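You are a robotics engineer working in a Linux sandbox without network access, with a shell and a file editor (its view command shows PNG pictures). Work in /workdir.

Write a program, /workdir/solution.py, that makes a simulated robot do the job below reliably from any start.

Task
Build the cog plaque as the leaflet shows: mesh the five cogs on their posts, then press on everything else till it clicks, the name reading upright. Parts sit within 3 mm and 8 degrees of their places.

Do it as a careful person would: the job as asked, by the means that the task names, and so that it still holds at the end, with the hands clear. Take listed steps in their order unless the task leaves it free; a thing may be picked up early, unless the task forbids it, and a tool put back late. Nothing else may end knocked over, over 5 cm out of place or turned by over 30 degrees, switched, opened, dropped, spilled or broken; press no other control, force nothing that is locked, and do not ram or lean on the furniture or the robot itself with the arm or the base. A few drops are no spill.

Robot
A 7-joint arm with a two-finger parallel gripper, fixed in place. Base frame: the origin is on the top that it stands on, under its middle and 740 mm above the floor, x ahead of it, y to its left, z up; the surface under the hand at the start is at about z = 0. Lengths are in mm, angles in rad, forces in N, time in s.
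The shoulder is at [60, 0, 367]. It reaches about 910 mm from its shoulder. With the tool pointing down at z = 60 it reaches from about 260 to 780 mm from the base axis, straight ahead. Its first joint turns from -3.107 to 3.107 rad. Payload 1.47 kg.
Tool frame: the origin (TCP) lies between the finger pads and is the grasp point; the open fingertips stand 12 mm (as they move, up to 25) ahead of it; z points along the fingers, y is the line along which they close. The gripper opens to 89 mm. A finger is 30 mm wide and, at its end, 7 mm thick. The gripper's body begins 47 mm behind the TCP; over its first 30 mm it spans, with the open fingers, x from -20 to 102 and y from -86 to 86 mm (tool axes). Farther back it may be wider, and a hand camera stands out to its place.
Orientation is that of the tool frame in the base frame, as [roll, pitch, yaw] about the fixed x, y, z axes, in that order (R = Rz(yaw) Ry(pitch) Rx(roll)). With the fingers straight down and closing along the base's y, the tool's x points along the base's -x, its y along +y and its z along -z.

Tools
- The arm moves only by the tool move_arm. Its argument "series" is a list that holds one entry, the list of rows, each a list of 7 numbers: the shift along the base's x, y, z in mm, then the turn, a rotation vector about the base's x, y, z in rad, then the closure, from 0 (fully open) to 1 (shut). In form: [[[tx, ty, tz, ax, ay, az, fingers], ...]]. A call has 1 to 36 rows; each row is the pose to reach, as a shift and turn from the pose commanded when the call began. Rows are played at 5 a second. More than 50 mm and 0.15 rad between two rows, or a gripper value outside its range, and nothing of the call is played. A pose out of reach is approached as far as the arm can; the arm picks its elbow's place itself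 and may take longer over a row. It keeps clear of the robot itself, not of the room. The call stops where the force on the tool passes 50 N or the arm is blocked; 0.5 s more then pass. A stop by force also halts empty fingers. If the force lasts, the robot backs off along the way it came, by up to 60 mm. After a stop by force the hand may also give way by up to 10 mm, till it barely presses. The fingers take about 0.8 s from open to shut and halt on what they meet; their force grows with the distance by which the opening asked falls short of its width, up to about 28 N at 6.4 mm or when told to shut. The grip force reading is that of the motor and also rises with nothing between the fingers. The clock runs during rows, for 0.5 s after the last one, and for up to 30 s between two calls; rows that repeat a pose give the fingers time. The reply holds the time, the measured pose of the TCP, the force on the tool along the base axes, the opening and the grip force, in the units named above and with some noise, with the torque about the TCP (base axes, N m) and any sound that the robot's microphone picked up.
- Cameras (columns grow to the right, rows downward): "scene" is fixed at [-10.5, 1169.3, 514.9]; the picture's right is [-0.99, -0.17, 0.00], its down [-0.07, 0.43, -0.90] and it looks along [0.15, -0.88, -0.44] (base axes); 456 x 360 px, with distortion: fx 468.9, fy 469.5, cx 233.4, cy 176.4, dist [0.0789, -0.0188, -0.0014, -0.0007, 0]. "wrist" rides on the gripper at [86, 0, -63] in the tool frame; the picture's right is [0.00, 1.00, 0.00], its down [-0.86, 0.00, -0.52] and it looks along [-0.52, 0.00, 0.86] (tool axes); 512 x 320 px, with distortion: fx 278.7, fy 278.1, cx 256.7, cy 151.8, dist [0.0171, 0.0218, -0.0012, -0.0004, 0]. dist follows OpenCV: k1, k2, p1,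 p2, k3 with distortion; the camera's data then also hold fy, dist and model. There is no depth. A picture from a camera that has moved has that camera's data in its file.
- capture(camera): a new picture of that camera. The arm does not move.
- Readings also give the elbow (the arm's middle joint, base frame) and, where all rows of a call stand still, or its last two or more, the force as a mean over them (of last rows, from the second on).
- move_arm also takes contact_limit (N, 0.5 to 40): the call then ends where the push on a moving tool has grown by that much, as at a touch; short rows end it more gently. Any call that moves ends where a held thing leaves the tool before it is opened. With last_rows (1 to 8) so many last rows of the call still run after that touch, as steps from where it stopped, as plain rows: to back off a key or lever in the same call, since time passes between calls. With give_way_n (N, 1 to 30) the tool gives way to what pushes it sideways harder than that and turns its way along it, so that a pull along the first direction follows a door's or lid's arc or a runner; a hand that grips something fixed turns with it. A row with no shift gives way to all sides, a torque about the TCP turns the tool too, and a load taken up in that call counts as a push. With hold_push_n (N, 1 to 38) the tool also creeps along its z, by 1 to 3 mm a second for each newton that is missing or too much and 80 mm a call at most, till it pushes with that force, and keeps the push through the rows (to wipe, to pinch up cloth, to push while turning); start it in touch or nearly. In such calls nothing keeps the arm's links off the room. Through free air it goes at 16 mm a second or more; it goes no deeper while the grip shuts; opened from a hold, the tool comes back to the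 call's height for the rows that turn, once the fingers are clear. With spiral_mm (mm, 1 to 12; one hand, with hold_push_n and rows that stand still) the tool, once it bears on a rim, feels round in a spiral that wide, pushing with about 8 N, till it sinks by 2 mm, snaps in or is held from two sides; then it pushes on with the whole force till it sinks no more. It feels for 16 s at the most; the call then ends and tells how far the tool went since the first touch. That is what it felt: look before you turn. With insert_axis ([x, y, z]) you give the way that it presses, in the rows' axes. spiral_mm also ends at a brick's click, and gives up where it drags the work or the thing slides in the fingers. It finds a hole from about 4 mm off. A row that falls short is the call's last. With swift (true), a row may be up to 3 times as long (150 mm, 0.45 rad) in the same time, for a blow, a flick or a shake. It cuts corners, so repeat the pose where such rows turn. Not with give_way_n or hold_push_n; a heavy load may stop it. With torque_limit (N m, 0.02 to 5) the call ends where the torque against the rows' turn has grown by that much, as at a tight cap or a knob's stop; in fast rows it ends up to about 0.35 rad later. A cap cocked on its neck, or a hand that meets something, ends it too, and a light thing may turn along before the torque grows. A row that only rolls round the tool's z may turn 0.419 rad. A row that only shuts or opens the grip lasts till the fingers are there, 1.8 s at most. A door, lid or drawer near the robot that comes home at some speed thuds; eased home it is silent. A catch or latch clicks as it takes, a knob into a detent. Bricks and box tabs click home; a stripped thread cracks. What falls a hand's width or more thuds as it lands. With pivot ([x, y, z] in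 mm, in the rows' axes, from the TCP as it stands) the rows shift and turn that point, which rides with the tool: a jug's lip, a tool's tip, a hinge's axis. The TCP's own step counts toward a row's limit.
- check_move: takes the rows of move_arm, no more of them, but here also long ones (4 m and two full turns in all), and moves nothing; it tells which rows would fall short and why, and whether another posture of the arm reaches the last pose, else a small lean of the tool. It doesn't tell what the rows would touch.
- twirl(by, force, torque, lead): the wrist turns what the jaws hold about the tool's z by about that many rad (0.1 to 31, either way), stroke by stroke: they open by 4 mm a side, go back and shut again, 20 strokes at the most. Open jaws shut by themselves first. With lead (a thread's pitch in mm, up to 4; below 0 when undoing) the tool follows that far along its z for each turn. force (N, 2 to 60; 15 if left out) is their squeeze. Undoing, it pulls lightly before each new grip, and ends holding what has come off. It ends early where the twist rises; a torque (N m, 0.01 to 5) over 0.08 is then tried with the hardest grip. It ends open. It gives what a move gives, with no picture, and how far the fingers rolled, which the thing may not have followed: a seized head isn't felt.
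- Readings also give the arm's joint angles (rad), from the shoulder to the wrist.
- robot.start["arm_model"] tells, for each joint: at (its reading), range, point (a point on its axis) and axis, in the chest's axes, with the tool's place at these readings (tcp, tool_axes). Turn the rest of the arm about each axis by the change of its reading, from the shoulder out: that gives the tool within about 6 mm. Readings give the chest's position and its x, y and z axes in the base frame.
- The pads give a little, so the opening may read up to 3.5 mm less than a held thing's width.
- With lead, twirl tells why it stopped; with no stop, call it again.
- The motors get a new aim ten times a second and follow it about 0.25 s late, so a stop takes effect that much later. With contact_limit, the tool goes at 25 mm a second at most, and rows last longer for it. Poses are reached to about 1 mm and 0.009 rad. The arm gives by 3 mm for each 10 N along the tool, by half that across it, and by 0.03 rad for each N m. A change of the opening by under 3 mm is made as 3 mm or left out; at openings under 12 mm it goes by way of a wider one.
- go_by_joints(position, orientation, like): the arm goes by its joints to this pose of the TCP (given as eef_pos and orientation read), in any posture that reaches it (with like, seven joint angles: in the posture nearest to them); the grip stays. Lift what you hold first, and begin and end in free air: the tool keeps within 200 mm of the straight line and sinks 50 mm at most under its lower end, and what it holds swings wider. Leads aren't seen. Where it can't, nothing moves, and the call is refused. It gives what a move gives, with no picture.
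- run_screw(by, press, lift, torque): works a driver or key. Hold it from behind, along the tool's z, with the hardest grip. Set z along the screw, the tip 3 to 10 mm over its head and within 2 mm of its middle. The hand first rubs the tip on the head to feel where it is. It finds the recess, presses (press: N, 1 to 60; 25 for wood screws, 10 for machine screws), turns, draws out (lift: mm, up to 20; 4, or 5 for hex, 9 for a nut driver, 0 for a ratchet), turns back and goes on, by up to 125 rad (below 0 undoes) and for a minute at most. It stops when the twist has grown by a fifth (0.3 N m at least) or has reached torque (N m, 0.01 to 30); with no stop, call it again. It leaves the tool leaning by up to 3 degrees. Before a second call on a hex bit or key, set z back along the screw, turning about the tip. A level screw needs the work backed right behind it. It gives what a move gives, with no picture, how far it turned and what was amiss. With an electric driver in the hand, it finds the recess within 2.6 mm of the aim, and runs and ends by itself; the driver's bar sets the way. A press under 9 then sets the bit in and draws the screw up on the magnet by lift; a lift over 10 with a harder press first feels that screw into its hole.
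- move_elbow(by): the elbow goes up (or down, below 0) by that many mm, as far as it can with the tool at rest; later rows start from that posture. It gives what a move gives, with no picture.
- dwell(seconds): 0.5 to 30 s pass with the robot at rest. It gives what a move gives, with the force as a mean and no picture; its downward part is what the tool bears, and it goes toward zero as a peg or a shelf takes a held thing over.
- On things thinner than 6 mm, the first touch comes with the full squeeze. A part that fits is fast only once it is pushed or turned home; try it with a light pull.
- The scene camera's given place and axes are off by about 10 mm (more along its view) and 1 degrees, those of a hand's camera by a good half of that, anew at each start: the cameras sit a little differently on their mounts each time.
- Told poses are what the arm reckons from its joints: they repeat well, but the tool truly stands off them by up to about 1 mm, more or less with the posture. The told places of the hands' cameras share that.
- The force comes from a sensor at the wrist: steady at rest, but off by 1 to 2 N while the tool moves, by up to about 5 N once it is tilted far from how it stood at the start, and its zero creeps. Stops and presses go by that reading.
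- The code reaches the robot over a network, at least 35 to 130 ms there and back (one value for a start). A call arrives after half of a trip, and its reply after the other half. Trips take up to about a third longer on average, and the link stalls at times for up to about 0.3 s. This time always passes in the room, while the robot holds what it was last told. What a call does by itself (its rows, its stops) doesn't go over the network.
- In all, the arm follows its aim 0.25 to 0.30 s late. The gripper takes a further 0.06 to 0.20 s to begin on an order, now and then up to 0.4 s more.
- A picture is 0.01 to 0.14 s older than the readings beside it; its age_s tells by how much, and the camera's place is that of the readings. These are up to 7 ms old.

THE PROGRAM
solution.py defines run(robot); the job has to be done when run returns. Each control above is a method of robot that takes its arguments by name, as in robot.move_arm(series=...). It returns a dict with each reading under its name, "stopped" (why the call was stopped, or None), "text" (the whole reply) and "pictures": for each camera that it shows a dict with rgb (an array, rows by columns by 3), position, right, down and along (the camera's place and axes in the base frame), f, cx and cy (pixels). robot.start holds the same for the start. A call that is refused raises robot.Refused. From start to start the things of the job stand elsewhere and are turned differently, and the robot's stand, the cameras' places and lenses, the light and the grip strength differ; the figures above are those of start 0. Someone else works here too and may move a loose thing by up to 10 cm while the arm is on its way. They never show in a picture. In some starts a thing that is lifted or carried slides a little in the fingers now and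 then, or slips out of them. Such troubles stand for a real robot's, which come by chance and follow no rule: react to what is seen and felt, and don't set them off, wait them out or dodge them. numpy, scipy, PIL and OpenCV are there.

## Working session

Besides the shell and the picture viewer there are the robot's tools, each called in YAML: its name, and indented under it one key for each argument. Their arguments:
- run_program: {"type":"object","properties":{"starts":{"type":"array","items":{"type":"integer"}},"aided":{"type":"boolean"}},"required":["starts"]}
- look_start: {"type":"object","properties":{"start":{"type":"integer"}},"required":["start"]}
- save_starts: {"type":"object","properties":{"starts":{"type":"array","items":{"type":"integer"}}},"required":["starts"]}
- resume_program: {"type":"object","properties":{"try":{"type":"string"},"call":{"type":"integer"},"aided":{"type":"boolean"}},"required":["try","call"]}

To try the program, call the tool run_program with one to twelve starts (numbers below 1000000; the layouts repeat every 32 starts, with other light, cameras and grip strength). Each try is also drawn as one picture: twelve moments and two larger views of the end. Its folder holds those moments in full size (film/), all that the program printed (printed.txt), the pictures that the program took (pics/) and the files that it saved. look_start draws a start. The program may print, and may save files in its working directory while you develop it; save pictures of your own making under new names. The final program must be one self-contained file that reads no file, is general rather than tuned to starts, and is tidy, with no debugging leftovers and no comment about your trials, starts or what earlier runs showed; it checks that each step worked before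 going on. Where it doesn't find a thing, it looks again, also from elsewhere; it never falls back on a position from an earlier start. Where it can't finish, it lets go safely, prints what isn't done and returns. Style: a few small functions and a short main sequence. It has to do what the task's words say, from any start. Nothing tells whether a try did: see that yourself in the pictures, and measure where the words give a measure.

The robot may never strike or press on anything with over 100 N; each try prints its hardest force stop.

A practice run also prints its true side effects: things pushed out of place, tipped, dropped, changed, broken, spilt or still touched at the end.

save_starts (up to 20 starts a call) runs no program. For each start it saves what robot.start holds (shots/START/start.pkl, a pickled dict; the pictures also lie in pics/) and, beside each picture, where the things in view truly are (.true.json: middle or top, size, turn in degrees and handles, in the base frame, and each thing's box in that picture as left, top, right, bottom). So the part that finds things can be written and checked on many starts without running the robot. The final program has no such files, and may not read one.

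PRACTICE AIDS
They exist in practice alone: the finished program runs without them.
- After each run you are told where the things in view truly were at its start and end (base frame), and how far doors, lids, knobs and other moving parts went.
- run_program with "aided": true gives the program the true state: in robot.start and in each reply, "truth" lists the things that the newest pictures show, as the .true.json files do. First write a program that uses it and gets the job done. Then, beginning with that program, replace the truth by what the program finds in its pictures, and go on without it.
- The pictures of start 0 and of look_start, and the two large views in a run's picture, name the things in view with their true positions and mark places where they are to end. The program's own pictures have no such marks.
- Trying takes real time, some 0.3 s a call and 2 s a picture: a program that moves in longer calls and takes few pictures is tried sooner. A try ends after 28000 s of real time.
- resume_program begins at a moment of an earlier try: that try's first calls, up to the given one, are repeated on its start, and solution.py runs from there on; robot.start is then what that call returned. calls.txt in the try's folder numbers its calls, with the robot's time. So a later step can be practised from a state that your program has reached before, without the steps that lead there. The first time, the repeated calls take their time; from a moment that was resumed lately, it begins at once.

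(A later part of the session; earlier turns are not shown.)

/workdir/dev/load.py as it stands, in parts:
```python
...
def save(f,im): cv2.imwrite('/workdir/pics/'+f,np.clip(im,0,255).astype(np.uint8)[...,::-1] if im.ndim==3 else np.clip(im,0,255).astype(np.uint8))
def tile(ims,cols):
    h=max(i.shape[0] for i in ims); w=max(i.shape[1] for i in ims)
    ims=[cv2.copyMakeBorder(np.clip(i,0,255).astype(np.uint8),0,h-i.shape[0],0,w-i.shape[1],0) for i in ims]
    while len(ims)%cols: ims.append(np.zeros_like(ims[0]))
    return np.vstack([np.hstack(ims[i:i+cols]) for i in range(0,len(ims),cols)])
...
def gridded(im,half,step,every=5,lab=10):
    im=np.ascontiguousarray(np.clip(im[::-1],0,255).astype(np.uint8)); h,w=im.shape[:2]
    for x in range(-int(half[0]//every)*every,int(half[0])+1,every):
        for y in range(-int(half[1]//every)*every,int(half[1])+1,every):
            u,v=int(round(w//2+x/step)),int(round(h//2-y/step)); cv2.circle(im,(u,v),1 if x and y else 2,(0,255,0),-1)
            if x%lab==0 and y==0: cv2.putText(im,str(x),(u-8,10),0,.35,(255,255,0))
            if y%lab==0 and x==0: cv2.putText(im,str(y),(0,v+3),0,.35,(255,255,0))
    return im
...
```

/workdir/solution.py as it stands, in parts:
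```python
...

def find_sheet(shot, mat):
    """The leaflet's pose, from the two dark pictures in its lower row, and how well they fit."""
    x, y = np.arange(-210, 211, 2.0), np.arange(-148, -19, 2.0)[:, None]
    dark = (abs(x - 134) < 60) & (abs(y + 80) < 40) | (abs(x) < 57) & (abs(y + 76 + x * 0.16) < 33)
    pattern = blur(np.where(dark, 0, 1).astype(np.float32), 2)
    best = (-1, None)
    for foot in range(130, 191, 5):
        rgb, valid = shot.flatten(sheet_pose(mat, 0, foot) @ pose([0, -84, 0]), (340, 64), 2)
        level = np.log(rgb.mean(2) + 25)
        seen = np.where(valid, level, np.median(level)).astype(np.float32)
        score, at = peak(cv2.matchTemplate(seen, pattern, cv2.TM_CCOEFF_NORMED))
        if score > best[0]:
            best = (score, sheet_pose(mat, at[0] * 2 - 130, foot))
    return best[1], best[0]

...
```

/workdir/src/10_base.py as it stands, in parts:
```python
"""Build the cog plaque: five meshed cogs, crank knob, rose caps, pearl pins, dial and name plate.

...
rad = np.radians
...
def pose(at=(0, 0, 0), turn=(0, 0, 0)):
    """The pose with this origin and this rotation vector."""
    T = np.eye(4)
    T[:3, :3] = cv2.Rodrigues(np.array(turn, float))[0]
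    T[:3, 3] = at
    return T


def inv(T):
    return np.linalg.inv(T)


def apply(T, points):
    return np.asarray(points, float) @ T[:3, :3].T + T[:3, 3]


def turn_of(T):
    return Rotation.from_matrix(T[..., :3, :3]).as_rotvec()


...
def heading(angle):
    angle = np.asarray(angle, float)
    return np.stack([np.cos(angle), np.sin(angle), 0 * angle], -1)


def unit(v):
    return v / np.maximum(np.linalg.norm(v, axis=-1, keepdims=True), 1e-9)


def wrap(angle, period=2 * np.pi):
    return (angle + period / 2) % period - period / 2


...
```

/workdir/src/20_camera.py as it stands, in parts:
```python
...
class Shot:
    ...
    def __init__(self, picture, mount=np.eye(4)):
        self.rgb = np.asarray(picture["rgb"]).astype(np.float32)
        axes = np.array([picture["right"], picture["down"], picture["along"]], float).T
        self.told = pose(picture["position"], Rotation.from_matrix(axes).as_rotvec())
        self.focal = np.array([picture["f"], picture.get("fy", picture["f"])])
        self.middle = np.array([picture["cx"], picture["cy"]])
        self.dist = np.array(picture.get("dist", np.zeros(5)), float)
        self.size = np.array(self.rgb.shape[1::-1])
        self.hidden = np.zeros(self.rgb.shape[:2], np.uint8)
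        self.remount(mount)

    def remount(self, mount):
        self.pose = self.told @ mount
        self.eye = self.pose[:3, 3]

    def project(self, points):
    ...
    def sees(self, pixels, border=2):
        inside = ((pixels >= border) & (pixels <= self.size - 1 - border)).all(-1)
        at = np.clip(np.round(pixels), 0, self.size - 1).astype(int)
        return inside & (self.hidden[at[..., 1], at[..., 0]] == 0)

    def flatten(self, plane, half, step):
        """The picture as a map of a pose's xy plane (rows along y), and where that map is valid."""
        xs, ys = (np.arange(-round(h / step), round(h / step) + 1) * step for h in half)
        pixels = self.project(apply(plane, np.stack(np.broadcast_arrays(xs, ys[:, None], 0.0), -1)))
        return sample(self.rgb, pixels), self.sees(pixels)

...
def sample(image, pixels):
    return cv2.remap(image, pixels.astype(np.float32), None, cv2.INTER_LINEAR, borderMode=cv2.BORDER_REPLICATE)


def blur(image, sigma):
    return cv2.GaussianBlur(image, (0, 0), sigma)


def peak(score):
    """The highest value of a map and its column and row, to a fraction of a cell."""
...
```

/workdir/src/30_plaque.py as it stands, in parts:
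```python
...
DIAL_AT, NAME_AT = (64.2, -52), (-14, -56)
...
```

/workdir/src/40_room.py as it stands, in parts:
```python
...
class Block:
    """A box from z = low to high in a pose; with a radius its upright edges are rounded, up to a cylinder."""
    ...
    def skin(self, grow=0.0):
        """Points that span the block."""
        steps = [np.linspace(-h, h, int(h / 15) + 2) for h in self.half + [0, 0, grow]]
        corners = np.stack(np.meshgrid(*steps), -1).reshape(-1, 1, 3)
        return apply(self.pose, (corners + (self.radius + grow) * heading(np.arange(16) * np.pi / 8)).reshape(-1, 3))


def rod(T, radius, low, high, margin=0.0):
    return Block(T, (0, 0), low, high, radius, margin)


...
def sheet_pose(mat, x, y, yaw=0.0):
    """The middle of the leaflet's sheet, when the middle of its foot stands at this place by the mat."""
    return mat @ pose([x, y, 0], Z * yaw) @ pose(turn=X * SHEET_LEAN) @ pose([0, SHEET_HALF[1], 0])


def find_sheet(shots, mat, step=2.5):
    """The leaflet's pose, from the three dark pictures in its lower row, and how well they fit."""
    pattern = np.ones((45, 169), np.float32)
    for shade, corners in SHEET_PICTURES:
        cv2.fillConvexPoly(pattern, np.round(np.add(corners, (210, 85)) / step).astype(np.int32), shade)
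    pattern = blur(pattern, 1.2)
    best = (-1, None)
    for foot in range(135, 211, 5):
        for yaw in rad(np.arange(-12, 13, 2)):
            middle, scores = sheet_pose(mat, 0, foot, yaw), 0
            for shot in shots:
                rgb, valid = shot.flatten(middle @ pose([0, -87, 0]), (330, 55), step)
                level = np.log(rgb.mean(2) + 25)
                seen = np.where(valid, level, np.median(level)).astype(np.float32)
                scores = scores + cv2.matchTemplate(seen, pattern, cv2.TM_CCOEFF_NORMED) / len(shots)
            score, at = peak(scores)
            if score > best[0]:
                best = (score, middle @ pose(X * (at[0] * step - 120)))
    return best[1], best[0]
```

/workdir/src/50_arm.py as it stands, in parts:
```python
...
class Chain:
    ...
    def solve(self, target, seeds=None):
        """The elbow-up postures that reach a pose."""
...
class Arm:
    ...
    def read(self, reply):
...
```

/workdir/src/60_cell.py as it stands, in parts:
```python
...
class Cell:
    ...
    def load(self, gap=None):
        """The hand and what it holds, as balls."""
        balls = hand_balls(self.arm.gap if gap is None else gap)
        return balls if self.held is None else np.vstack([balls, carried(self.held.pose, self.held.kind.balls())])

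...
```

View /workdir/pics/m.png

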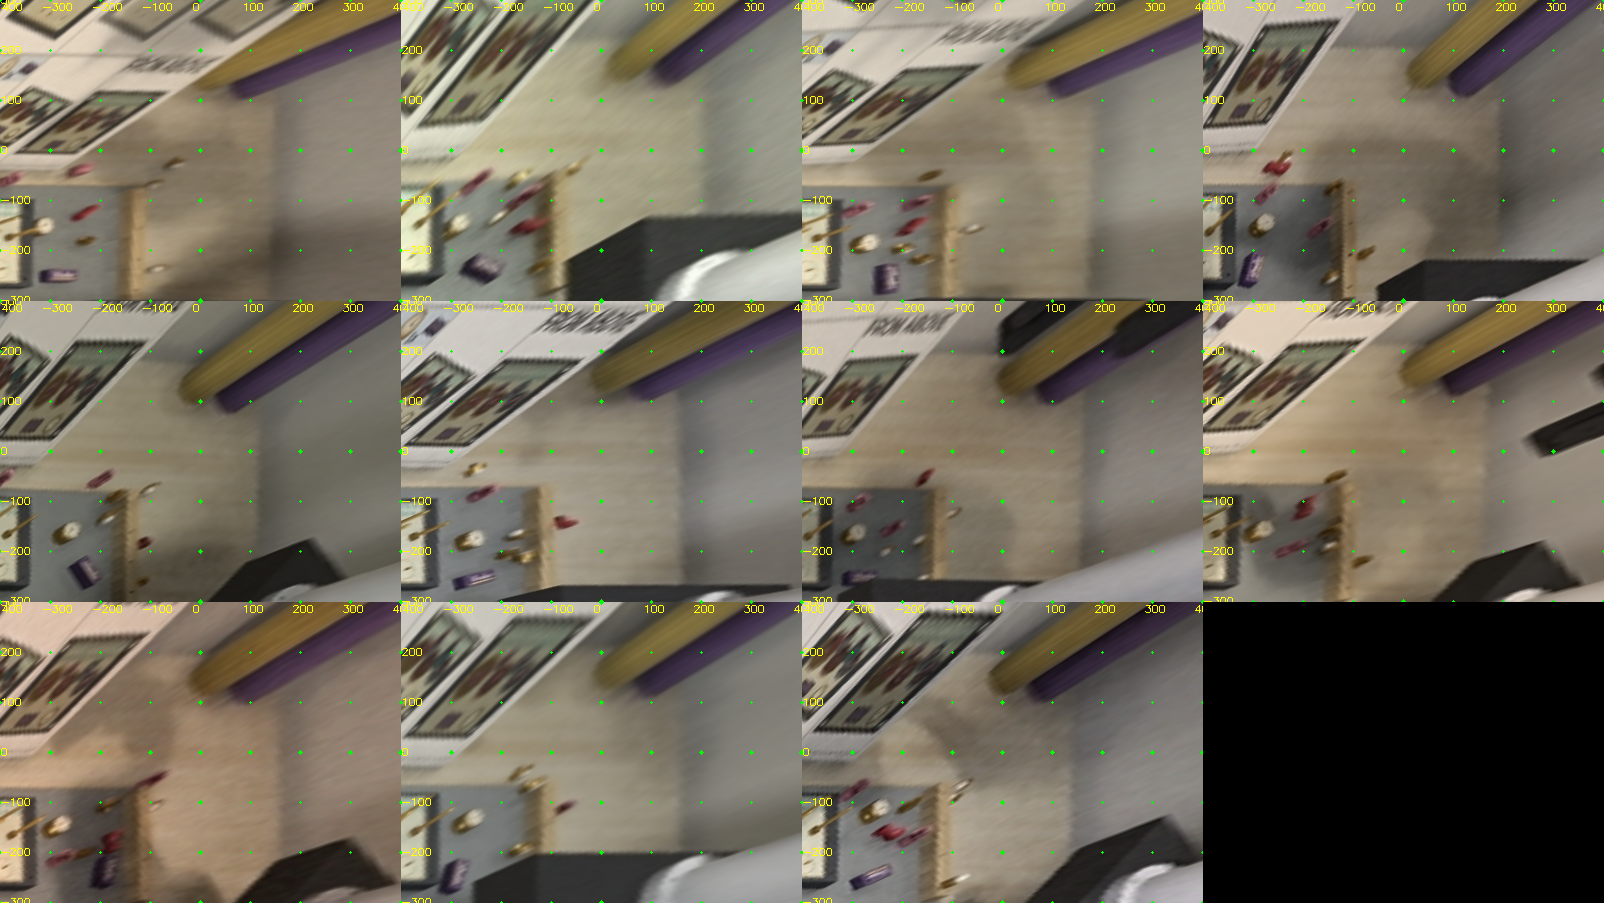

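```bash
cd /workdir; python - <<'E'
s=open('src/40_room.py').read()
s=s.replace('def find_sheet(shots, mat','def find_sheet(shot, mat').replace('''            middle, scores = sheet_pose(mat, 0, foot, yaw), 0
            for shot in shots:
                rgb, valid = shot.flatten(middle @ pose([0, -87, 0]), (330, 55), step)
                level = np.log(rgb.mean(2) + 25)
                seen = np.where(valid, level, np.median(level)).astype(np.float32)
                scores = scores + cv2.matchTemplate(seen, pattern, cv2.TM_CCOEFF_NORMED) / len(shots)
            score, at = peak(scores)
''','''            middle = sheet_pose(mat, 0, foot, yaw)
            rgb, valid = shot.flatten(middle @ pose([0, -87, 0]), (330, 55), step)
            level = np.log(rgb.mean(2) + 25)
            seen = np.where(valid, level, np.median(level)).astype(np.float32)
            score, at = peak(cv2.matchTemplate(seen, pattern, cv2.TM_CCOEFF_NORMED))
''')
open('src/40_room.py','w').write(s)
E
cat > src/45_parts.py <<'E'

# ---------------------------------------------------------------- the parts

class Shape:
    """A solid, given by rings from foot to top: (radius or radii round the axis, z, whether the next band is coloured)."""

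    def __init__(self, rings, count=48):
        rows = []
        for (r0, z0, paint), (r1, z1, _) in zip(rings, rings[1:]):
            steps = max(1, int((z1 - z0) / 1.5))
            rows += [(r0 + (r1 - r0) * k / steps + np.zeros(count), z0 + (z1 - z0) * k / steps, paint) for k in range(steps)]
        self.radii = np.array([row[0] for row in rows] + [np.zeros(count)]) + 0.01
        self.levels = np.array([row[1] for row in rows] + [rings[-1][1]]) + np.arange(len(self.radii)) * 1e-4
        self.middle = Z * self.levels[-1] / 2
        grid = self.radii[..., None] * heading(np.arange(count) * 2 * np.pi / count) + self.levels[:, None, None] * Z
        self.points = grid.reshape(-1, 3)
        self.size = np.linalg.norm(self.points - self.middle, axis=1).max()
        after = np.roll(grid, -1, 1)
        self.normals = unit(np.cross(after[1:] - grid[:-1], grid[1:] - after[:-1])).reshape(-1, 3)
        self.centres = ((grid[:-1] + grid[1:] + after[:-1] + after[1:]) / 4).reshape(-1, 3)
        self.paint = np.repeat([row[2] for row in rows], count)
        faces = np.arange(len(self.paint)).reshape(-1, count)
        self.starts = np.vstack([*grid[1:-1], *grid[:-1]])
        self.ends = np.vstack([*after[1:-1], *grid[1:]])
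        self.faces = np.array([np.r_[faces[:-1].ravel(), np.roll(faces, 1, 1).ravel()], np.r_[faces[1:].ravel(), faces.ravel()]])
        a, b = self.faces
        self.sharp = (self.paint[a] != self.paint[b]) | ((self.normals[a] * self.normals[b]).sum(1) < 0.5) & (b - a == count)

    def contains(self, points):
        count = self.radii.shape[1]
        row = np.interp(points[..., 2], self.levels, np.arange(len(self.levels)))
        column = np.arctan2(points[..., 1], points[..., 0]) * count / (2 * np.pi) % count
        radius = ndimage.map_coordinates(np.c_[self.radii, self.radii[:, 0]], [row, column], order=1)
        return np.hypot(points[..., 0], points[..., 1]) < radius - 0.02

    def edges(self, eye, spacing):
        """Evenly spread points on the edges seen from the eye, the way across each, and the step of colour that way."""
        front = ((eye - self.centres) * self.normals).sum(1) > 0
        first, second = front[self.faces]
        chosen = np.flatnonzero((first != second) | self.sharp & first & second)
        lengths = np.cumsum(np.linalg.norm(np.cross(self.ends[chosen] - self.starts[chosen], unit(eye)), axis=1))
        share = np.interp(np.arange(spacing / 2, lengths[-1], spacing), np.r_[0, lengths], np.arange(len(chosen) + 1))
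        chosen = chosen[share.astype(int)]
        along = self.ends[chosen] - self.starts[chosen]
        points = self.starts[chosen] + along * (share % 1)[:, None]
        a, b = self.faces[:, chosen]
        outline = front[a] != front[b]
        sight, out = unit(eye - points), unit(self.normals[a] + self.normals[b])
        across = unit(np.cross(along, sight))
        across *= np.sign((across * np.where(outline[:, None], out, self.centres[b] - self.centres[a])).sum(1))[:, None]
        depths = np.linspace(-1, 1, 32) * abs(np.linspace(-1, 1, 32)) * 1.6 * self.size
        hits = self.contains((points + 0.5 * np.where(outline[:, None], across, out))[:, None] + sight[:, None] * depths[:, None])
        step = np.where(outline, self.paint[np.where(front[a], a, b)] * ~hits.any(1), self.paint[a] - self.paint[b])
        seen = ~hits[:, depths > 0.7].any(1)
        return points[seen], across[seen], step[seen]


class Kind:
    """A kind of part. slices are (radius, low, high) for collisions; hue and depth tell its colour."""

    def __init__(self, name, shape, slices, colour=None, count=1, rests=(0,), teeth=0, post=None):
        self.name, self.shape, self.slices, self.colour = name, shape, slices, colour
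        self.count, self.rests, self.teeth, self.post = count, rad(rests), teeth, post

    def blocks(self, T, margin=0.0):
        return [Block(T, size, low, high, margin=margin) if np.ndim(size) else rod(T, size, low, high, margin)
                for size, low, high in self.slices]

    def balls(self):
        points = np.vstack([block.skin() for block in self.blocks(np.eye(4))])
        points = np.unique(points.round(2), axis=0)
        return np.c_[points, np.zeros(len(points))]


def cog(name, teeth, tip, post, colour=None):
    count = 24 * teeth
    off = abs(wrap(np.arange(count) * 2 * np.pi / count, 2 * np.pi / teeth))
    rim = np.interp(off, [0.6 / tip, 1.85 / (tip - 3), 2.4 / (tip - 6.5)], [tip, tip - 3, tip - 6.5])
    shape = Shape([(0, 0, 0), (3.2, 0, 1), (rim, 0, 1), (rim, 5, 1), (7.5, 5, 1), (7.5, 17, 1), (3.2, 17, 0), (0, 17, 0)], count)
    return Kind(name + " cog", shape, [(tip, 0, 6), (7.5, 6, 17)], colour, teeth=teeth, post=post)


def oblong(x, y, count=160):
    return 1 / abs(heading(np.arange(count) * 2 * np.pi / count)[:, :2] / (x, y)).max(1)


# Colours: hue and its tolerance in degrees, and the least and the greatest depth of colour.
GOLD, COPPER, TEAL = (-72, 16, 0.62, 9), (-42, 16, 0.5, 9), (178, 30, 0.4, 9)
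PINK, RED, PURPLE = (18, 30, 0.28, 1.05), (5, 18, 0.8, 9), (68, 25, 0.3, 9)
COGS = [cog("brass", 22, 35.5, (-67.5, 8.5), GOLD), cog("steel", 10, 17.5, (-24.6, 33)),
        cog("copper", 17, 28, (6.8, 5), COPPER), cog("teal", 12, 20.5, (42.3, 31.8), TEAL), cog("iron", 15, 25, (77.6, 9.3))]
KNOB = Kind("crank knob", Shape([(0, 0, 0), (3, 0, 1), (6, 0, 1), (6, 10, 1), (4.5, 14, 1), (4.5, 22, 1), (6.5, 26, 1),
                                 (6.5, 34, 1), (5, 36, 1), (0, 36, 1)]),
            [(6.5, 0, 36)], RED, rests=(90, 0))
CAP = Kind("rose cap", Shape([(0, 0, 0), (3.5, 0, 1), (9, 0, 1), (9, 10, 1), (6, 10, 1), (6, 12, 1), (11, 14, 1), (11, 17, 1),
                              (7, 19, 1), (0, 19, 1)]),
           [(9, 0, 13), (11.5, 13, 19)], PINK, count=5, rests=(0, 84, 180))
PIN = Kind("pearl pin", Shape([(0, 0, 1), (2.3, 0, 1), (2.3, 8, 1), (7.5, 8, 1), (7.5, 17.5, 1), (7.2, 17.5, 0), (6.5, 20.3, 0),
                               (4.8, 22.4, 0), (2.5, 23.6, 0), (0, 24, 0)]),
           [(2.3, 0, 8), (7.5, 8, 24)], GOLD, count=4, rests=(91, 121, 0))
DIAL = Kind("dial", Shape([(0, 0, 0), (2.5, 0, 1), (17, 0, 1), (17, 10, 1), (15, 10, 0), (0, 10, 0)]), [(17, 0, 10)], GOLD)
NAME = Kind("name plate", Shape([(0, 0, 1), (oblong(28, 12), 0, 1), (oblong(28, 12), 10, 1), (0, 10, 1)], 160),
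            [((28, 12), 0, 10)], PURPLE)
KINDS = COGS + [KNOB, CAP, PIN, DIAL, NAME]
COG_SEAT, POST_TOP = 6.0, 31.0
PEGS = [DIAL_AT, (-32, -56), (4, -56)]
E
cat > src/47_fit.py <<'E'

# ---------------------------------------------------------------- seeing parts

def ramp(value, width):
    return np.clip(0.5 + value / width, 0, 1)


def likeness(rgb, colour):
    """How much each pixel has a colour, from 0 to 1."""
    if colour is None:
        return np.zeros(rgb.shape[:2], np.float32)
    hue, tolerance, least, most = colour
    level = np.log(blur(rgb, 0.7) + 8)
    red, blue = level[..., 0] - level[..., 1], level[..., 2] - level[..., 1]
    depth, off = np.hypot(red, blue), np.degrees(abs(wrap(np.arctan2(blue, red) - rad(hue))))
    return (ramp(tolerance - off, 12) * ramp(depth - least, 0.5 * least) * ramp(most - depth, 0.4)).astype(np.float32)


def layers(shot, kind):
    """A picture's brightness in three colours, and its likeness to a kind's colour."""
    if kind.colour not in shot.layers:
        shot.layers[kind.colour] = np.dstack([np.sqrt(blur(shot.rgb, 0.7) + 6), likeness(shot.rgb, kind.colour)])
    return shot.layers[kind.colour]


def evidence(kind, shot, T, offsets):
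    """For the edges of a part at a pose: points, ways across, and how like such an edge the picture is at offsets in pixels."""
    grain = shot.grain(T[:3, 3])
    points, across, step = kind.shape.edges(apply(inv(T), shot.eye), max(2 * grain, kind.shape.size / 16))
    points, across = apply(T, points), across @ T[:3, :3].T
    pixels = shot.project(points)
    shift = shot.project(points + across) - pixels
    scale = np.linalg.norm(shift, axis=1)
    seen = shot.sees(pixels) & (scale > 0.3 / grain)
    if not seen.any():
        return points[seen], across[seen], np.zeros((0, len(offsets))), 0.0
    line = [pixels[seen, None] + unit(shift[seen])[:, None] * (offsets + side)[:, None] for side in (-0.9, 0.9)]
    drop = sample(layers(shot, kind), line[0]) - sample(layers(shot, kind), line[1])
    strength = np.linalg.norm(drop[..., :3], axis=2)
    like = strength / (strength + 1.5) + 0.8 * np.where(step[seen, None], step[seen, None] * drop[..., 3], 0)
    return points[seen], across[seen] * scale[seen, None], like, seen.mean()


def agreement(kind, shots, T):
    """How well some pictures show a part at a pose: edges in the right places, and not beside them."""
    scores = []
    for shot in shots:
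        _, _, like, share = evidence(kind, shot, T, np.array([0, -3.0, 3.0]))
        scores.append((like[:, 0] - 0.5 * like[:, 1:].mean(1)).mean() * min(1, share / 0.7) if share else 0.0)
    return np.mean(scores)


def refine(kind, shots, guess, spread, reach=4.0, axes=np.eye(3), start=None):
    """The pose near a guess at which a part's edges meet those in some pictures.

    spread tells how far off the guess may be, along and about the given axes; reach how far to look for edges, in mm.
    """
    centre = pose(kind.shape.middle)
    frame = np.kron(np.eye(2), axes)
    prior = frame @ np.diag(1 / np.square(spread)) @ frame.T
    home, T = guess @ centre, (guess if start is None else start) @ centre
    for width in np.r_[np.geomspace(max(reach, 0.7), 0.7, 7), 0.5, 0.5]:
        normal, pull = prior.copy(), prior @ np.r_[home[:3, 3] - T[:3, 3], turn_of(home @ inv(T))]
        for shot in shots:
            window = max(width / shot.grain(T[:3, 3]), 1.0)
            offsets = np.linspace(-2.2, 2.2, 2 * int(3 * window) + 5) * window
            points, across, like, _ = evidence(kind, shot, T @ inv(centre), offsets)
            belief = np.exp(7 * like - 0.5 * (offsets / window) ** 2)
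            belief /= belief.sum(1, keepdims=True)
            mean = belief @ offsets
            weight = 0.3 / (belief @ offsets ** 2 - mean ** 2 + 0.2 + 0.25 * mean ** 2)
            J = np.c_[across, np.cross(points - T[:3, 3], across)]
            normal += J.T @ (J * weight[:, None])
            pull += J.T @ (weight * mean * 1.3)
        move = np.linalg.solve(normal, pull)
        T = pose(T[:3, 3] + move[:3], move[3:]) @ pose(-T[:3, 3]) @ T
    return T @ inv(centre)
E
sed -i 's/        self.hidden = np.zeros(self.rgb.shape\[:2\], np.uint8)/        self.hidden, self.layers = np.zeros(self.rgb.shape[:2], np.uint8), {}/' src/20_camera.py
cat >> dev/load.py <<'E'
_pk=pk
def pk(f,mount=None):
    s=_pk(f); s.layers={}
    if mount is not None: s.remount(mount)
    return s
def kind_of(name):
    for k in KINDS:
        if k.name in name: return k
def overlay(s,kind,T,zoom=3,size=200,txt=''):
    u,v=s.project(apply(T,kind.shape.middle)); z=zoom
    M=np.float32([[z,0,size/2-z*u],[0,z,size/2-z*v]]); im=np.clip(cv2.warpAffine(s.rgb,M,(size,size),flags=cv2.INTER_CUBIC),0,255).astype(np.uint8)
    p,a,st=kind.shape.edges(apply(inv(T),s.eye),1.0); px=(s.project(apply(T,p))-[u,v])*z+size/2
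    for (x,y),k in zip(px,st):
        if 0<=x<size-1 and 0<=y<size-1: im[int(round(y)),int(round(x))]=(0,255,0) if k else (255,255,0)
    cv2.putText(im,txt,(2,10),0,.38,(255,255,255)); return im
def tilt_of(T): return np.degrees(np.arccos(np.clip(T[2,2],-1,1)))
E
cat > dev/b3.py <<'E'
exec(open('/workdir/dev/load.py').read())
ims=[]; out=[]
for run in ('009_start19','009_start13'):
    mount,P=pickle.load(open(f'runs/{run}/cal.pk','rb'))
    for t,ns in pickle.load(open(f'runs/{run}/log.pk','rb')):
        if not ns: continue
        k=kind_of(t['name']); S=[pk(f'runs/{run}/p{n:03d}.pk',mount) for n in ns]
        c=np.array(t['centre'])+[2,-2,1]; t0=time.time(); H=[]
        for rest in k.rests:
            yaws=np.arange(4)*2*np.pi/k.teeth/4 if k.teeth else (rad(np.arange(0,360,30)) if rest>.1 or k is NAME else [0])
            for y in yaws:
                G=pose(c,Z*y)@pose(turn=Y*rest)@pose(-k.shape.middle)
                T=refine(k,S,G,[8,8,4,.25,.25,.4],4); H.append((agreement(k,S,T),T))
        H.sort(key=lambda h:-h[0]); sc,T=H[0]
        print(t['name'],t['tilt'],round(tilt_of(T),1),apply(T,k.shape.middle)-t['centre'],np.array([h[0] for h in H[:8]]),round(time.time()-t0,2))
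        out.append((run,ns,k.name,T))
        for s in S: ims.append(overlay(s,k,T,3.2 if k.shape.size<20 else 1.6 if k.shape.size>26 else 2.2,200,f'{sc:.2f}'))
save('m.png',tile(ims,10)); pickle.dump(out,open('dev/fits.pk','wb'))
E
python dev/b3.py
```

```text
iron cog 10 6.2 [ 0.58 -2.32  0.41] [0.35 0.33 0.26 0.21] 0.14
steel cog 0 0.8 [ 0.14 -1.59 -0.69] [0.44 0.43 0.43 0.3 ] 0.12
copper cog 11 10.9 [ 1.08 -1.46  0.62] [0.62 0.62 0.62 0.31] 0.15
pink rose cap 0 12.5 [-0.02 -1.75 -3.15] [0.59 0.34 0.34 0.34 0.34 0.34 0.33 0.33] 0.53
pink rose cap 84 18.8 [ 2.33 -4.86 -8.67] [0.43 0.4  0.39 0.38 0.36 0.35 0.35 0.34] 0.52
brass cog 0 0.4 [ 0.12 -1.48 -0.24] [0.63 0.63 0.63 0.25] 0.15
teal cog 0 1.8 [ 0.41 -1.39  0.16] [0.58 0.57 0.57 0.29] 0.14
name plate 21 10.5 [ 2.09 -2.49 -8.8 ] [0.44 0.42 0.42 0.41 0.17 0.17 0.16 0.15] 0.21
clock dial 0 3.3 [ 0.43 -1.49 -0.51] [0.46] 0.03
pearl pin 91 90.9 [ 0.14 -1.7  -1.46] [0.42 0.42 0.41 0.39 0.32 0.32 0.3  0.3 ] 0.41
pearl pin 91 94.3 [ 0.65 -1.11 -5.47] [0.32 0.32 0.32 0.32 0.26 0.22 0.22 0.2 ] 0.4
crank knob 89 93.9 [ 0.57 -1.64  0.08] [0.43 0.43 0.42 0.4  0.37 0.37 0.18 0.17] 0.19
steel cog 0 3.2 [ 1.73 -0.8  -1.38] [0.3  0.24 0.23 0.19] 0.12
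copper cog 11 11.0 [ 1.02  0.36 -0.39] [0.5  0.5  0.5  0.21] 0.15
iron cog 0 12.4 [ 2.25 -1.97  0.19] [0.2  0.2  0.19 0.17] 0.13
brass cog 0 1.0 [ 0.7  -0.08 -1.45] [0.52 0.52 0.52 0.26] 0.14
teal cog 0 1.6 [ 0.61  0.05 -0.47] [0.57 0.56 0.56 0.28] 0.14
pink rose cap 0 12.6 [ 0.16 -0.83 -4.17] [0.46 0.32 0.31 0.31 0.3  0.3  0.3  0.3 ] 0.52
pink rose cap 0 9.4 [ 1.21 -1.55 -5.51] [0.58 0.41 0.4  0.4  0.4  0.4  0.4  0.4 ] 0.53
clock dial 0 2.8 [ 0.64 -0.53 -0.36] [0.47] 0.03
name plate 0 9.4 [-0.96 -0.85 -8.96] [0.3  0.29 0.27 0.27 0.17 0.16 0.15 0.14] 0.21
pearl pin 91 96.1 [ 0.49  0.27 -0.15] [0.44 0.43 0.43 0.43 0.43 0.34 0.32 0.3 ] 0.42
pearl pin 121 170.9 [ 0.15  0.65 -3.14] [0.38 0.37 0.37 0.37 0.36 0.36 0.33 0.32] 0.4
crank knob 89 89.5 [ 0.8   0.18 -0.79] [0.62 0.61 0.6  0.6  0.34 0.3  0.25 0.19] 0.2
pink rose cap 21 13.6 [-0.26 -0.31 -4.14] [0.44 0.37 0.36 0.36 0.36 0.36 0.36 0.36] 0.52
```

View /workdir/pics/m.png

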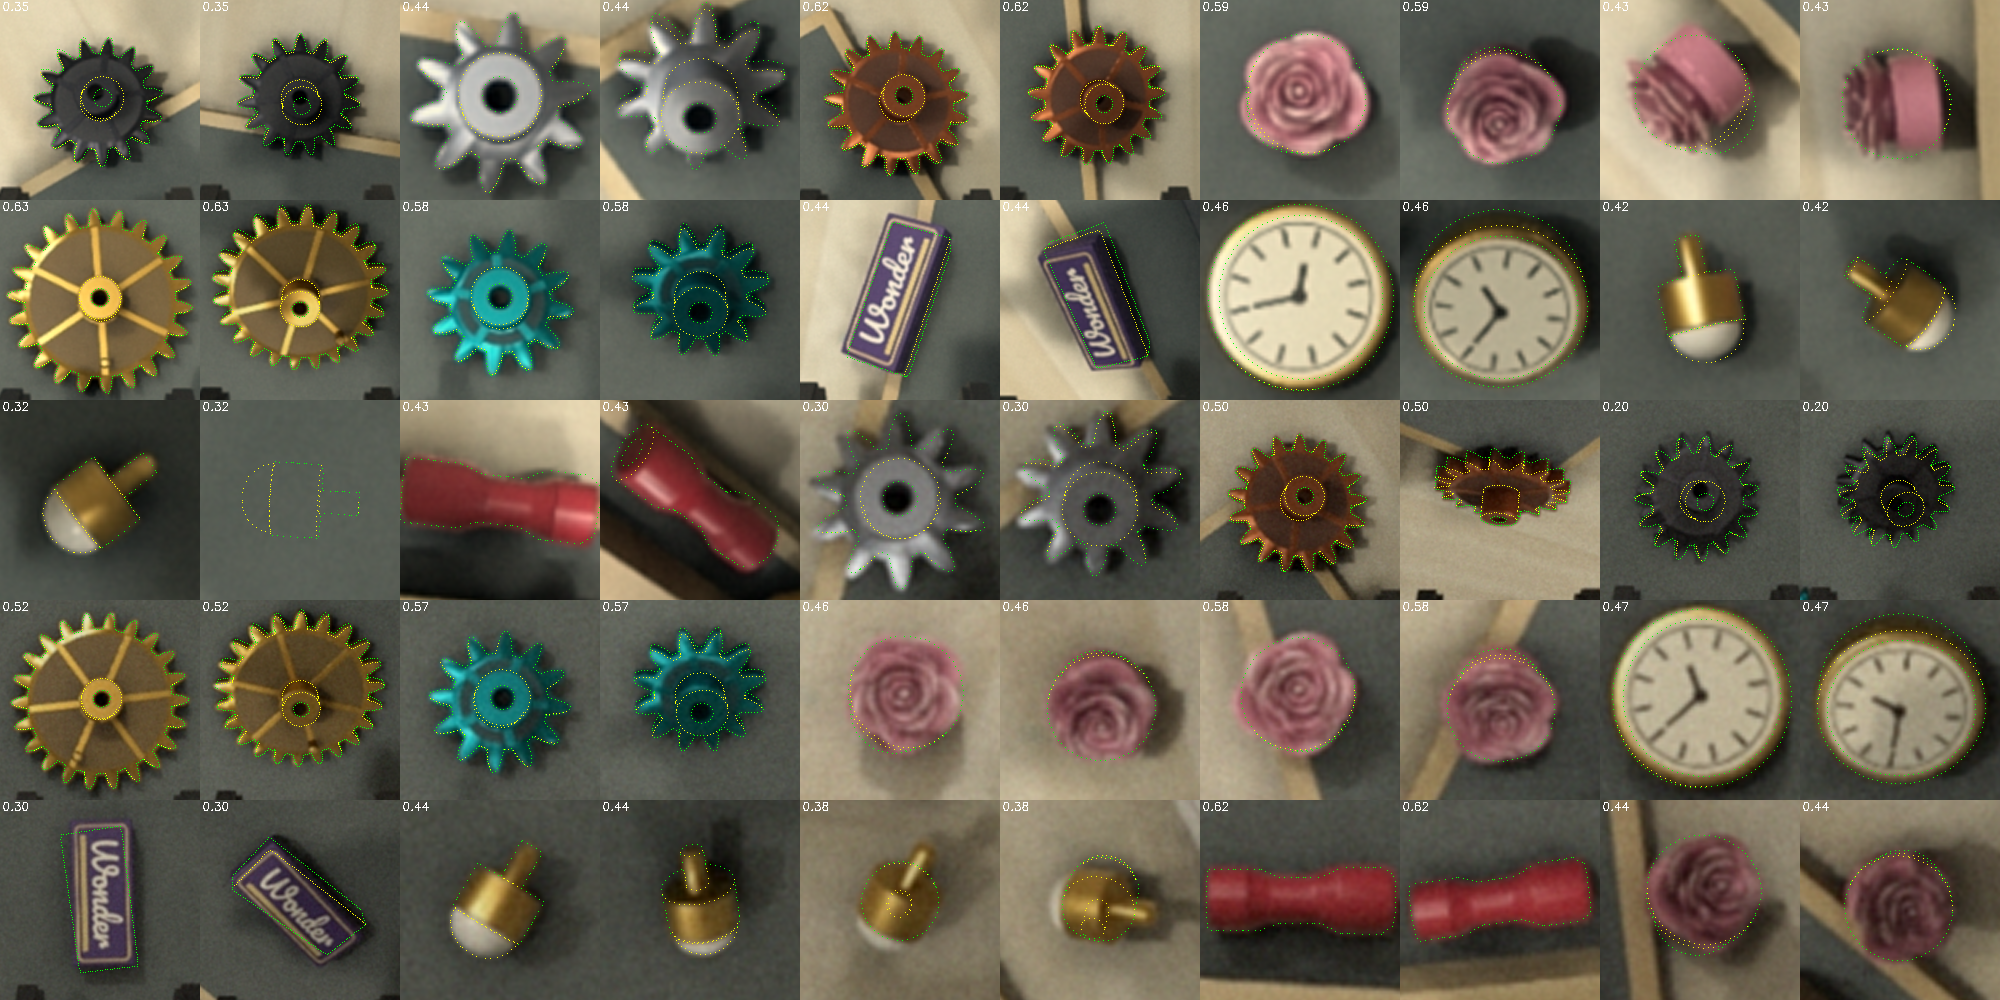

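```bash
cd /workdir; cat > dev/b4.py <<'E'
exec(open('/workdir/dev/load.py').read())
ims=[]
def flat(run,n,c,yaw,half=(20,20),step=0.08):
    mount,P=pickle.load(open(f'runs/{run}/cal.pk','rb')); s=pk(f'runs/{run}/p{n:03d}.pk',mount)
    rgb,v=s.flatten(pose(c,Z*rad(yaw)),half,step); ims.append(gridded(rgb*1.2,half,step,2,10))
L={r:pickle.load(open(f'runs/{r}/log.pk','rb')) for r in ('009_start19','009_start13')}
for r,off in (('009_start19',[.3,-1.6,0]),('009_start13',[.6,0,0])):
    for t,ns in L[r]:
        if ns and (t['tilt']==84): print(t); flat(r,ns[0],np.add(t['centre'],off),t['yaw']); flat(r,ns[1],np.add(t['centre'],off),t['yaw'])
        if ns and r[-1]=='3' and 'plate' in t['name']: print(t); flat(r,ns[0],np.add(t['centre'],off)+[0,0,5],t['yaw'],(32,20),0.08)
        if ns and r[-1]=='3' and 'knob' in t['name']: print(t); flat(r,ns[0],np.add(t['centre'],off),t['yaw'],(22,20),0.08)
        if ns and r[-1]=='9' and 'brass' in t['name']: print(t); flat(r,ns[0],np.add(t['centre'],off)-[0,0,4],t['yaw'],(40,25),0.1)
mount,P=pickle.load(open(f'runs/009_start13/cal.pk','rb')); s=pk(f'runs/009_start13/p021.pk',mount)
c=[t for t,ns in L['009_start13'] if ns==[20,21]][0]['centre']; d=unit(s.eye-c); x=unit(np.cross(Z,d)); T=np.eye(4); T[:3,:3]=np.c_[x,np.cross(d,x),d]; T[:3,3]=c
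print(d); ims.append(gridded(s.flatten(T,(32,20),.08)[0]*1.5,(32,20),.08,2,10))
save('m.png',tile(ims,2))
E
python dev/b4.py
```

```text
{'name': 'pink rose cap', 'centre': [131.0, 545.0, 10.0], 'size': [22.0, 23.0, 19.0], 'yaw': -73.0, 'tilt': 84, 'foot_top_z': [-5.0, 25.0]}
{'name': 'brass cog', 'centre': [349.0, 525.0, 15.0], 'size': [71.0, 71.0, 17.0], 'yaw': -90.0, 'tilt': 0, 'foot_top_z': [6.0, 23.0]}
{'name': 'name plate', 'centre': [314.0, 4.0, 11.0], 'size': [56.0, 24.0, 10.0], 'yaw': -135.0, 'tilt': 0, 'foot_top_z': [6.0, 16.0]}
{'name': 'crank knob', 'centre': [264.0, -110.0, 12.0], 'size': [13.0, 13.0, 36.0], 'yaw': -134.0, 'tilt': 89, 'foot_top_z': [3.0, 21.0]}
[-0.84  0.12  0.53]
```

View /workdir/pics/m.png

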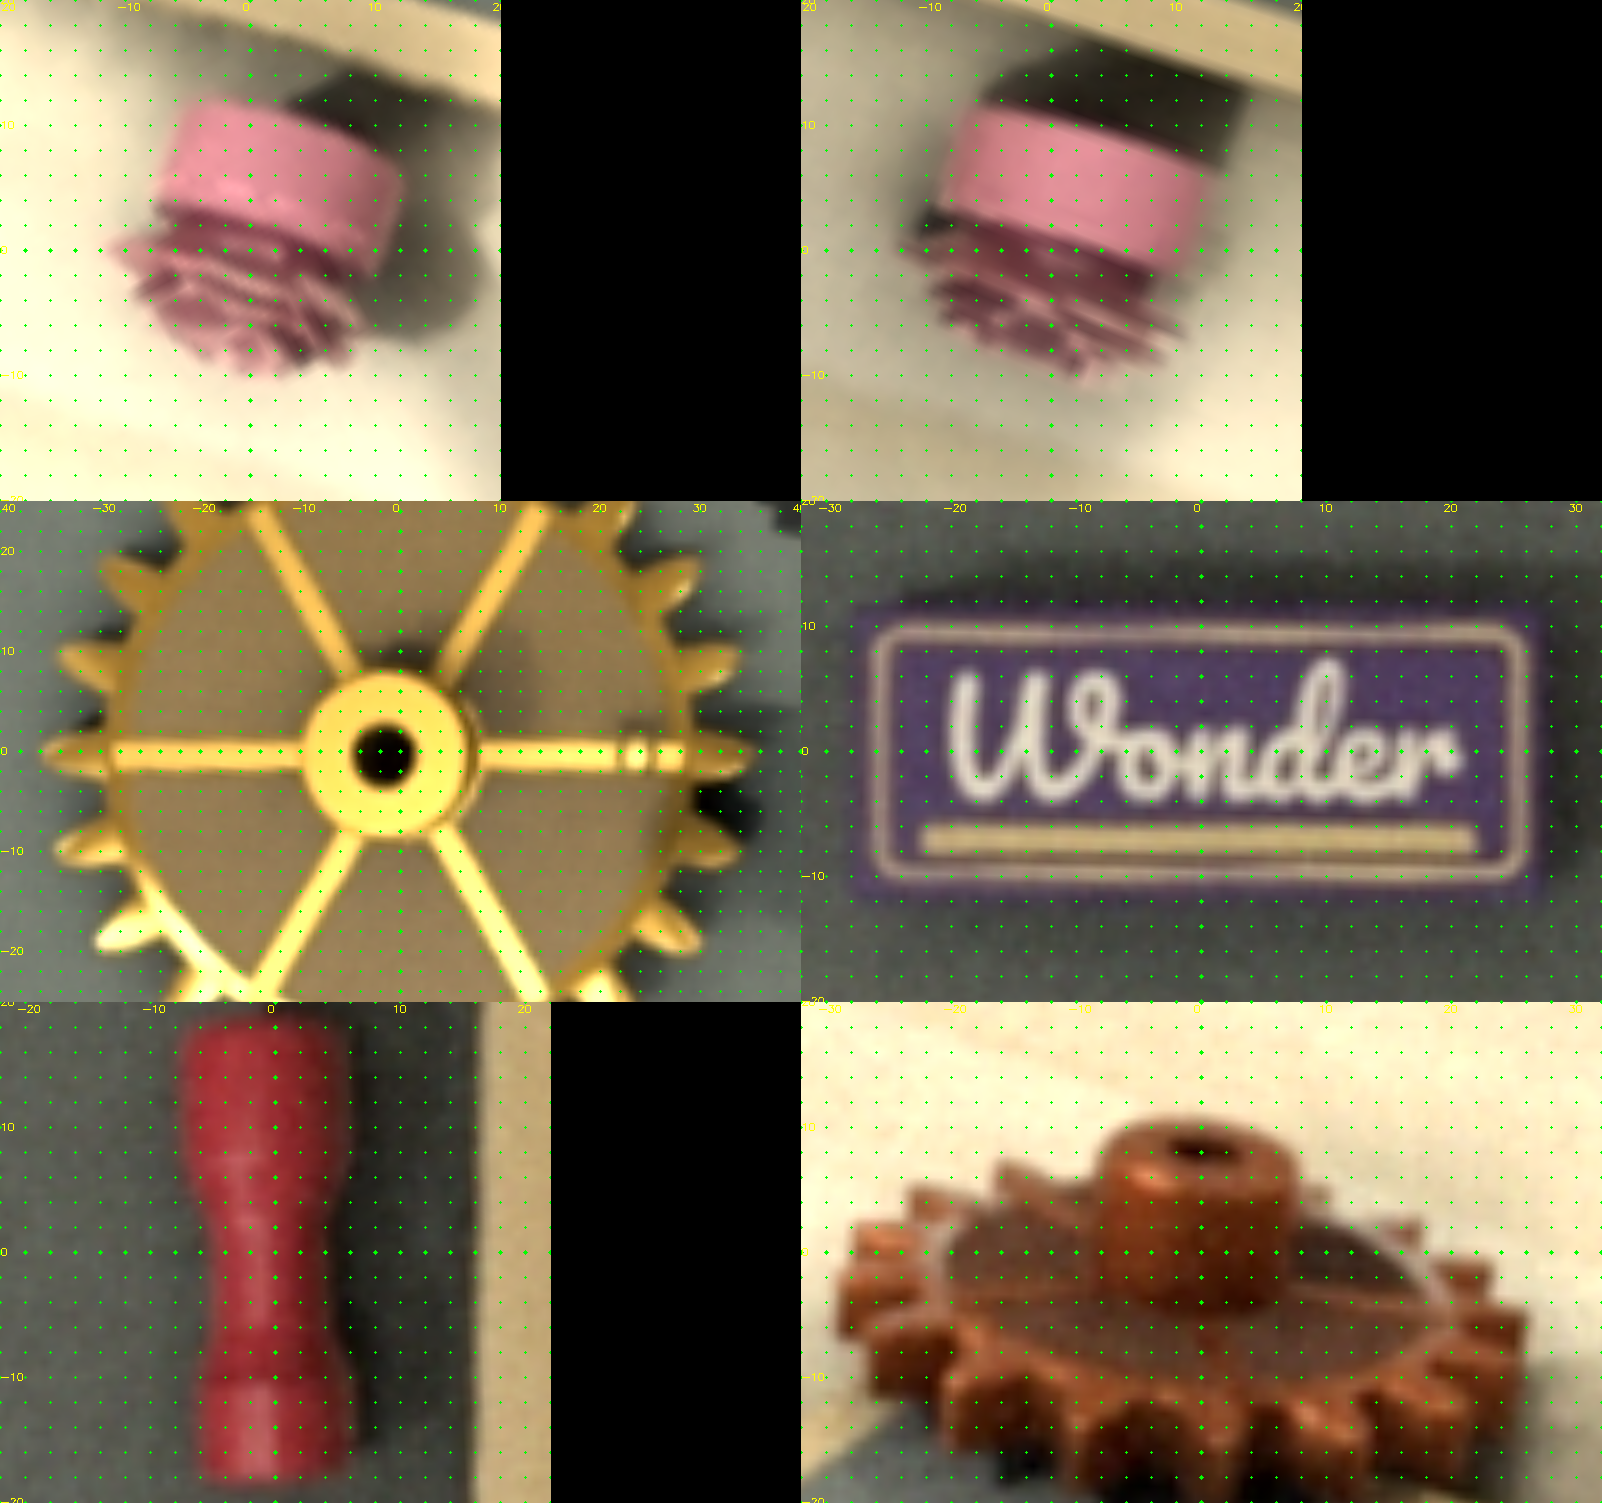

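```bash
cd /workdir; python - <<'E'
s=open('src/45_parts.py').read()
i=s.index('def cog(')
s=s[:i]+'''def cog(name, teeth, tip, post, colour):
    count = 24 * teeth
    off = abs(wrap(np.arange(count) * 2 * np.pi / count, 2 * np.pi / teeth))
    rim = np.interp(off, [0.5 / tip, 1.7 / (tip - 3), 2.2 / (tip - 6.3)], [tip, tip - 3, tip - 6.3])
    shape = Shape([(0, 0, 0), (3.1, 0, 1), (rim, 0, 1), (rim, 5.5, 1), (7.9, 5.5, 1), (7.9, 17, 1), (3.1, 17, 0), (0, 17, 0)], count)
    return Kind(name + " cog", shape, [(tip, 0, 6), (8, 6, 17)], colour, teeth=teeth, post=post)


def oblong(x, y, count=160):
    return 1 / abs(heading(np.arange(count) * 2 * np.pi / count)[:, :2] / (x, y)).max(1)


# Colours: hue and its tolerance in degrees, and the least and the greatest depth of colour.
GOLD, COPPER, TEAL, GREY = (-72, 16, 0.62, 9), (-42, 16, 0.5, 9), (178, 30, 0.4, 9), None
PINK, RED, PURPLE = (18, 30, 0.28, 1.05), (5, 18, 0.8, 9), (68, 25, 0.3, 9)
COGS = [cog("brass", 22, 35.5, (-67.5, 8.5), GOLD), cog("steel", 10, 17.5, (-24.6, 33), GREY),
        cog("copper", 17, 28, (6.8, 5), COPPER), cog("teal", 12, 20.5, (42.3, 31.8), TEAL),
        cog("iron", 15, 25, (77.6, 9.3), GREY)]
KNOB = Kind("crank knob", Shape([(0, 0, 0), (3, 0, 1), (6, 0, 1), (6, 8, 1), (4.6, 12.5, 1), (4.6, 20, 1), (6.6, 26, 1),
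                                 (6.6, 33.5, 1), (5, 36, 1), (0, 36, 1)]),
            [(6.5, 0, 36)], RED, rests=(90, 0))
CAP = Kind("rose cap", Shape([(0, 0, 0), (3.5, 0, 1), (9.3, 0, 1), (9.3, 9, 1), (8, 9.3, 1), (8, 11.5, 1), (10.8, 13.5, 1),
                              (9.3, 16, 1), (5.5, 18.3, 1), (0, 19, 1)]),
           [(9.5, 0, 12), (11.5, 12, 19)], PINK, count=5, rests=(0, 84, 180))
PIN = Kind("pearl pin", Shape([(0, 0, 1), (2.3, 0, 1), (2.3, 8, 1), (7.5, 8, 1), (7.5, 17.5, 1), (7.2, 17.5, 0), (6.5, 20.3, 0),
                               (4.8, 22.4, 0), (2.5, 23.6, 0), (0, 24, 0)]),
           [(2.3, 0, 8), (7.5, 8, 24)], GOLD, count=4, rests=(91, 121, 0))
DIAL = Kind("dial", Shape([(0, 0, 0), (2.5, 0, 1), (17, 0, 1), (17, 10, 1), (15, 10, 0), (0, 10, 0)]), [(17, 0, 10)], GOLD)
NAME = Kind("name plate", Shape([(0, 0, 1), (oblong(28, 12), 0, 1), (oblong(28, 12), 10, 1), (oblong(26.3, 10.4), 10, 0),
                                 (oblong(24.9, 9), 10, 1), (0, 10, 1)], 160),
            [((28, 12), 0, 10)], PURPLE)
KINDS = COGS + [KNOB, CAP, PIN, DIAL, NAME]
COG_SEAT, POST_TOP = 6.0, 31.0
PEGS = [DIAL_AT, (-32, -56), (4, -56)]
'''
s=s.replace('''        self.sharp = (self''','''        self.outline = 2 * np.pi * self.size
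        self.sharp = (self''').replace("        self.outline = 2 * np.pi * self.size\n","")
open('src/45_parts.py','w').write(s)
s=open('src/47_fit.py').read()
s=s.replace('''    if colour is None:
        return np.zeros(rgb.shape[:2], np.float32)
    hue, tolerance, least, most = colour
    level = np.log(blur(rgb, 0.7) + 8)
    red, blue = level[..., 0] - level[..., 1], level[..., 2] - level[..., 1]
''','''    level = np.log(blur(rgb, 0.7) + 8)
    red, blue = level[..., 0] - level[..., 1], level[..., 2] - level[..., 1]
    if colour is GREY:
        return blur(ramp(red + 1.3 * blue + 0.03, 0.4) * ramp(rgb.mean(2) - 15, 16), 0.8).astype(np.float32)
    hue, tolerance, least, most = colour
''')
s=s.replace('''    grain = shot.grain(T[:3, 3])
    points, across, step = kind.shape.edges(apply(inv(T), shot.eye), max(2 * grain, kind.shape.size / 16))
''','''    grain = shot.grain(T[:3, 3])
    points, across, step = kind.shape.edges(apply(inv(T), shot.eye), kind.shape.size / 18)
''')
open('src/47_fit.py','w').write(s)
E
cat > dev/b5.py <<'E'
exec(open('/workdir/dev/load.py').read())
ims=[]
for run,ns in (('009_start19',[9,10,11,14,16,18,20,39]),('009_start13',[9,10,11,14,16,18,22,38])):
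  for n in ns[2:]:
    s=pk(f'runs/{run}/p{n:03d}.pk')
    L=lambda c:likeness(s.rgb,c)
    ims+= [s.rgb*(1-.5*s.hidden[...,None]), np.dstack([L(GOLD)*255+L(RED)*255+L(PINK)*255+L(COPPER)*160,L(GOLD)*255+L(PINK)*120+L(TEAL)*200+L(COPPER)*80,L(PURPLE)*255+L(PINK)*200+L(TEAL)*200]),np.dstack([L(GREY)*255]*3)]
save('m.png',cv2.resize(tile(ims,6),None,fx=.62,fy=.62,interpolation=cv2.INTER_AREA))
E
python dev/b5.py
```

```text
(no output)
```

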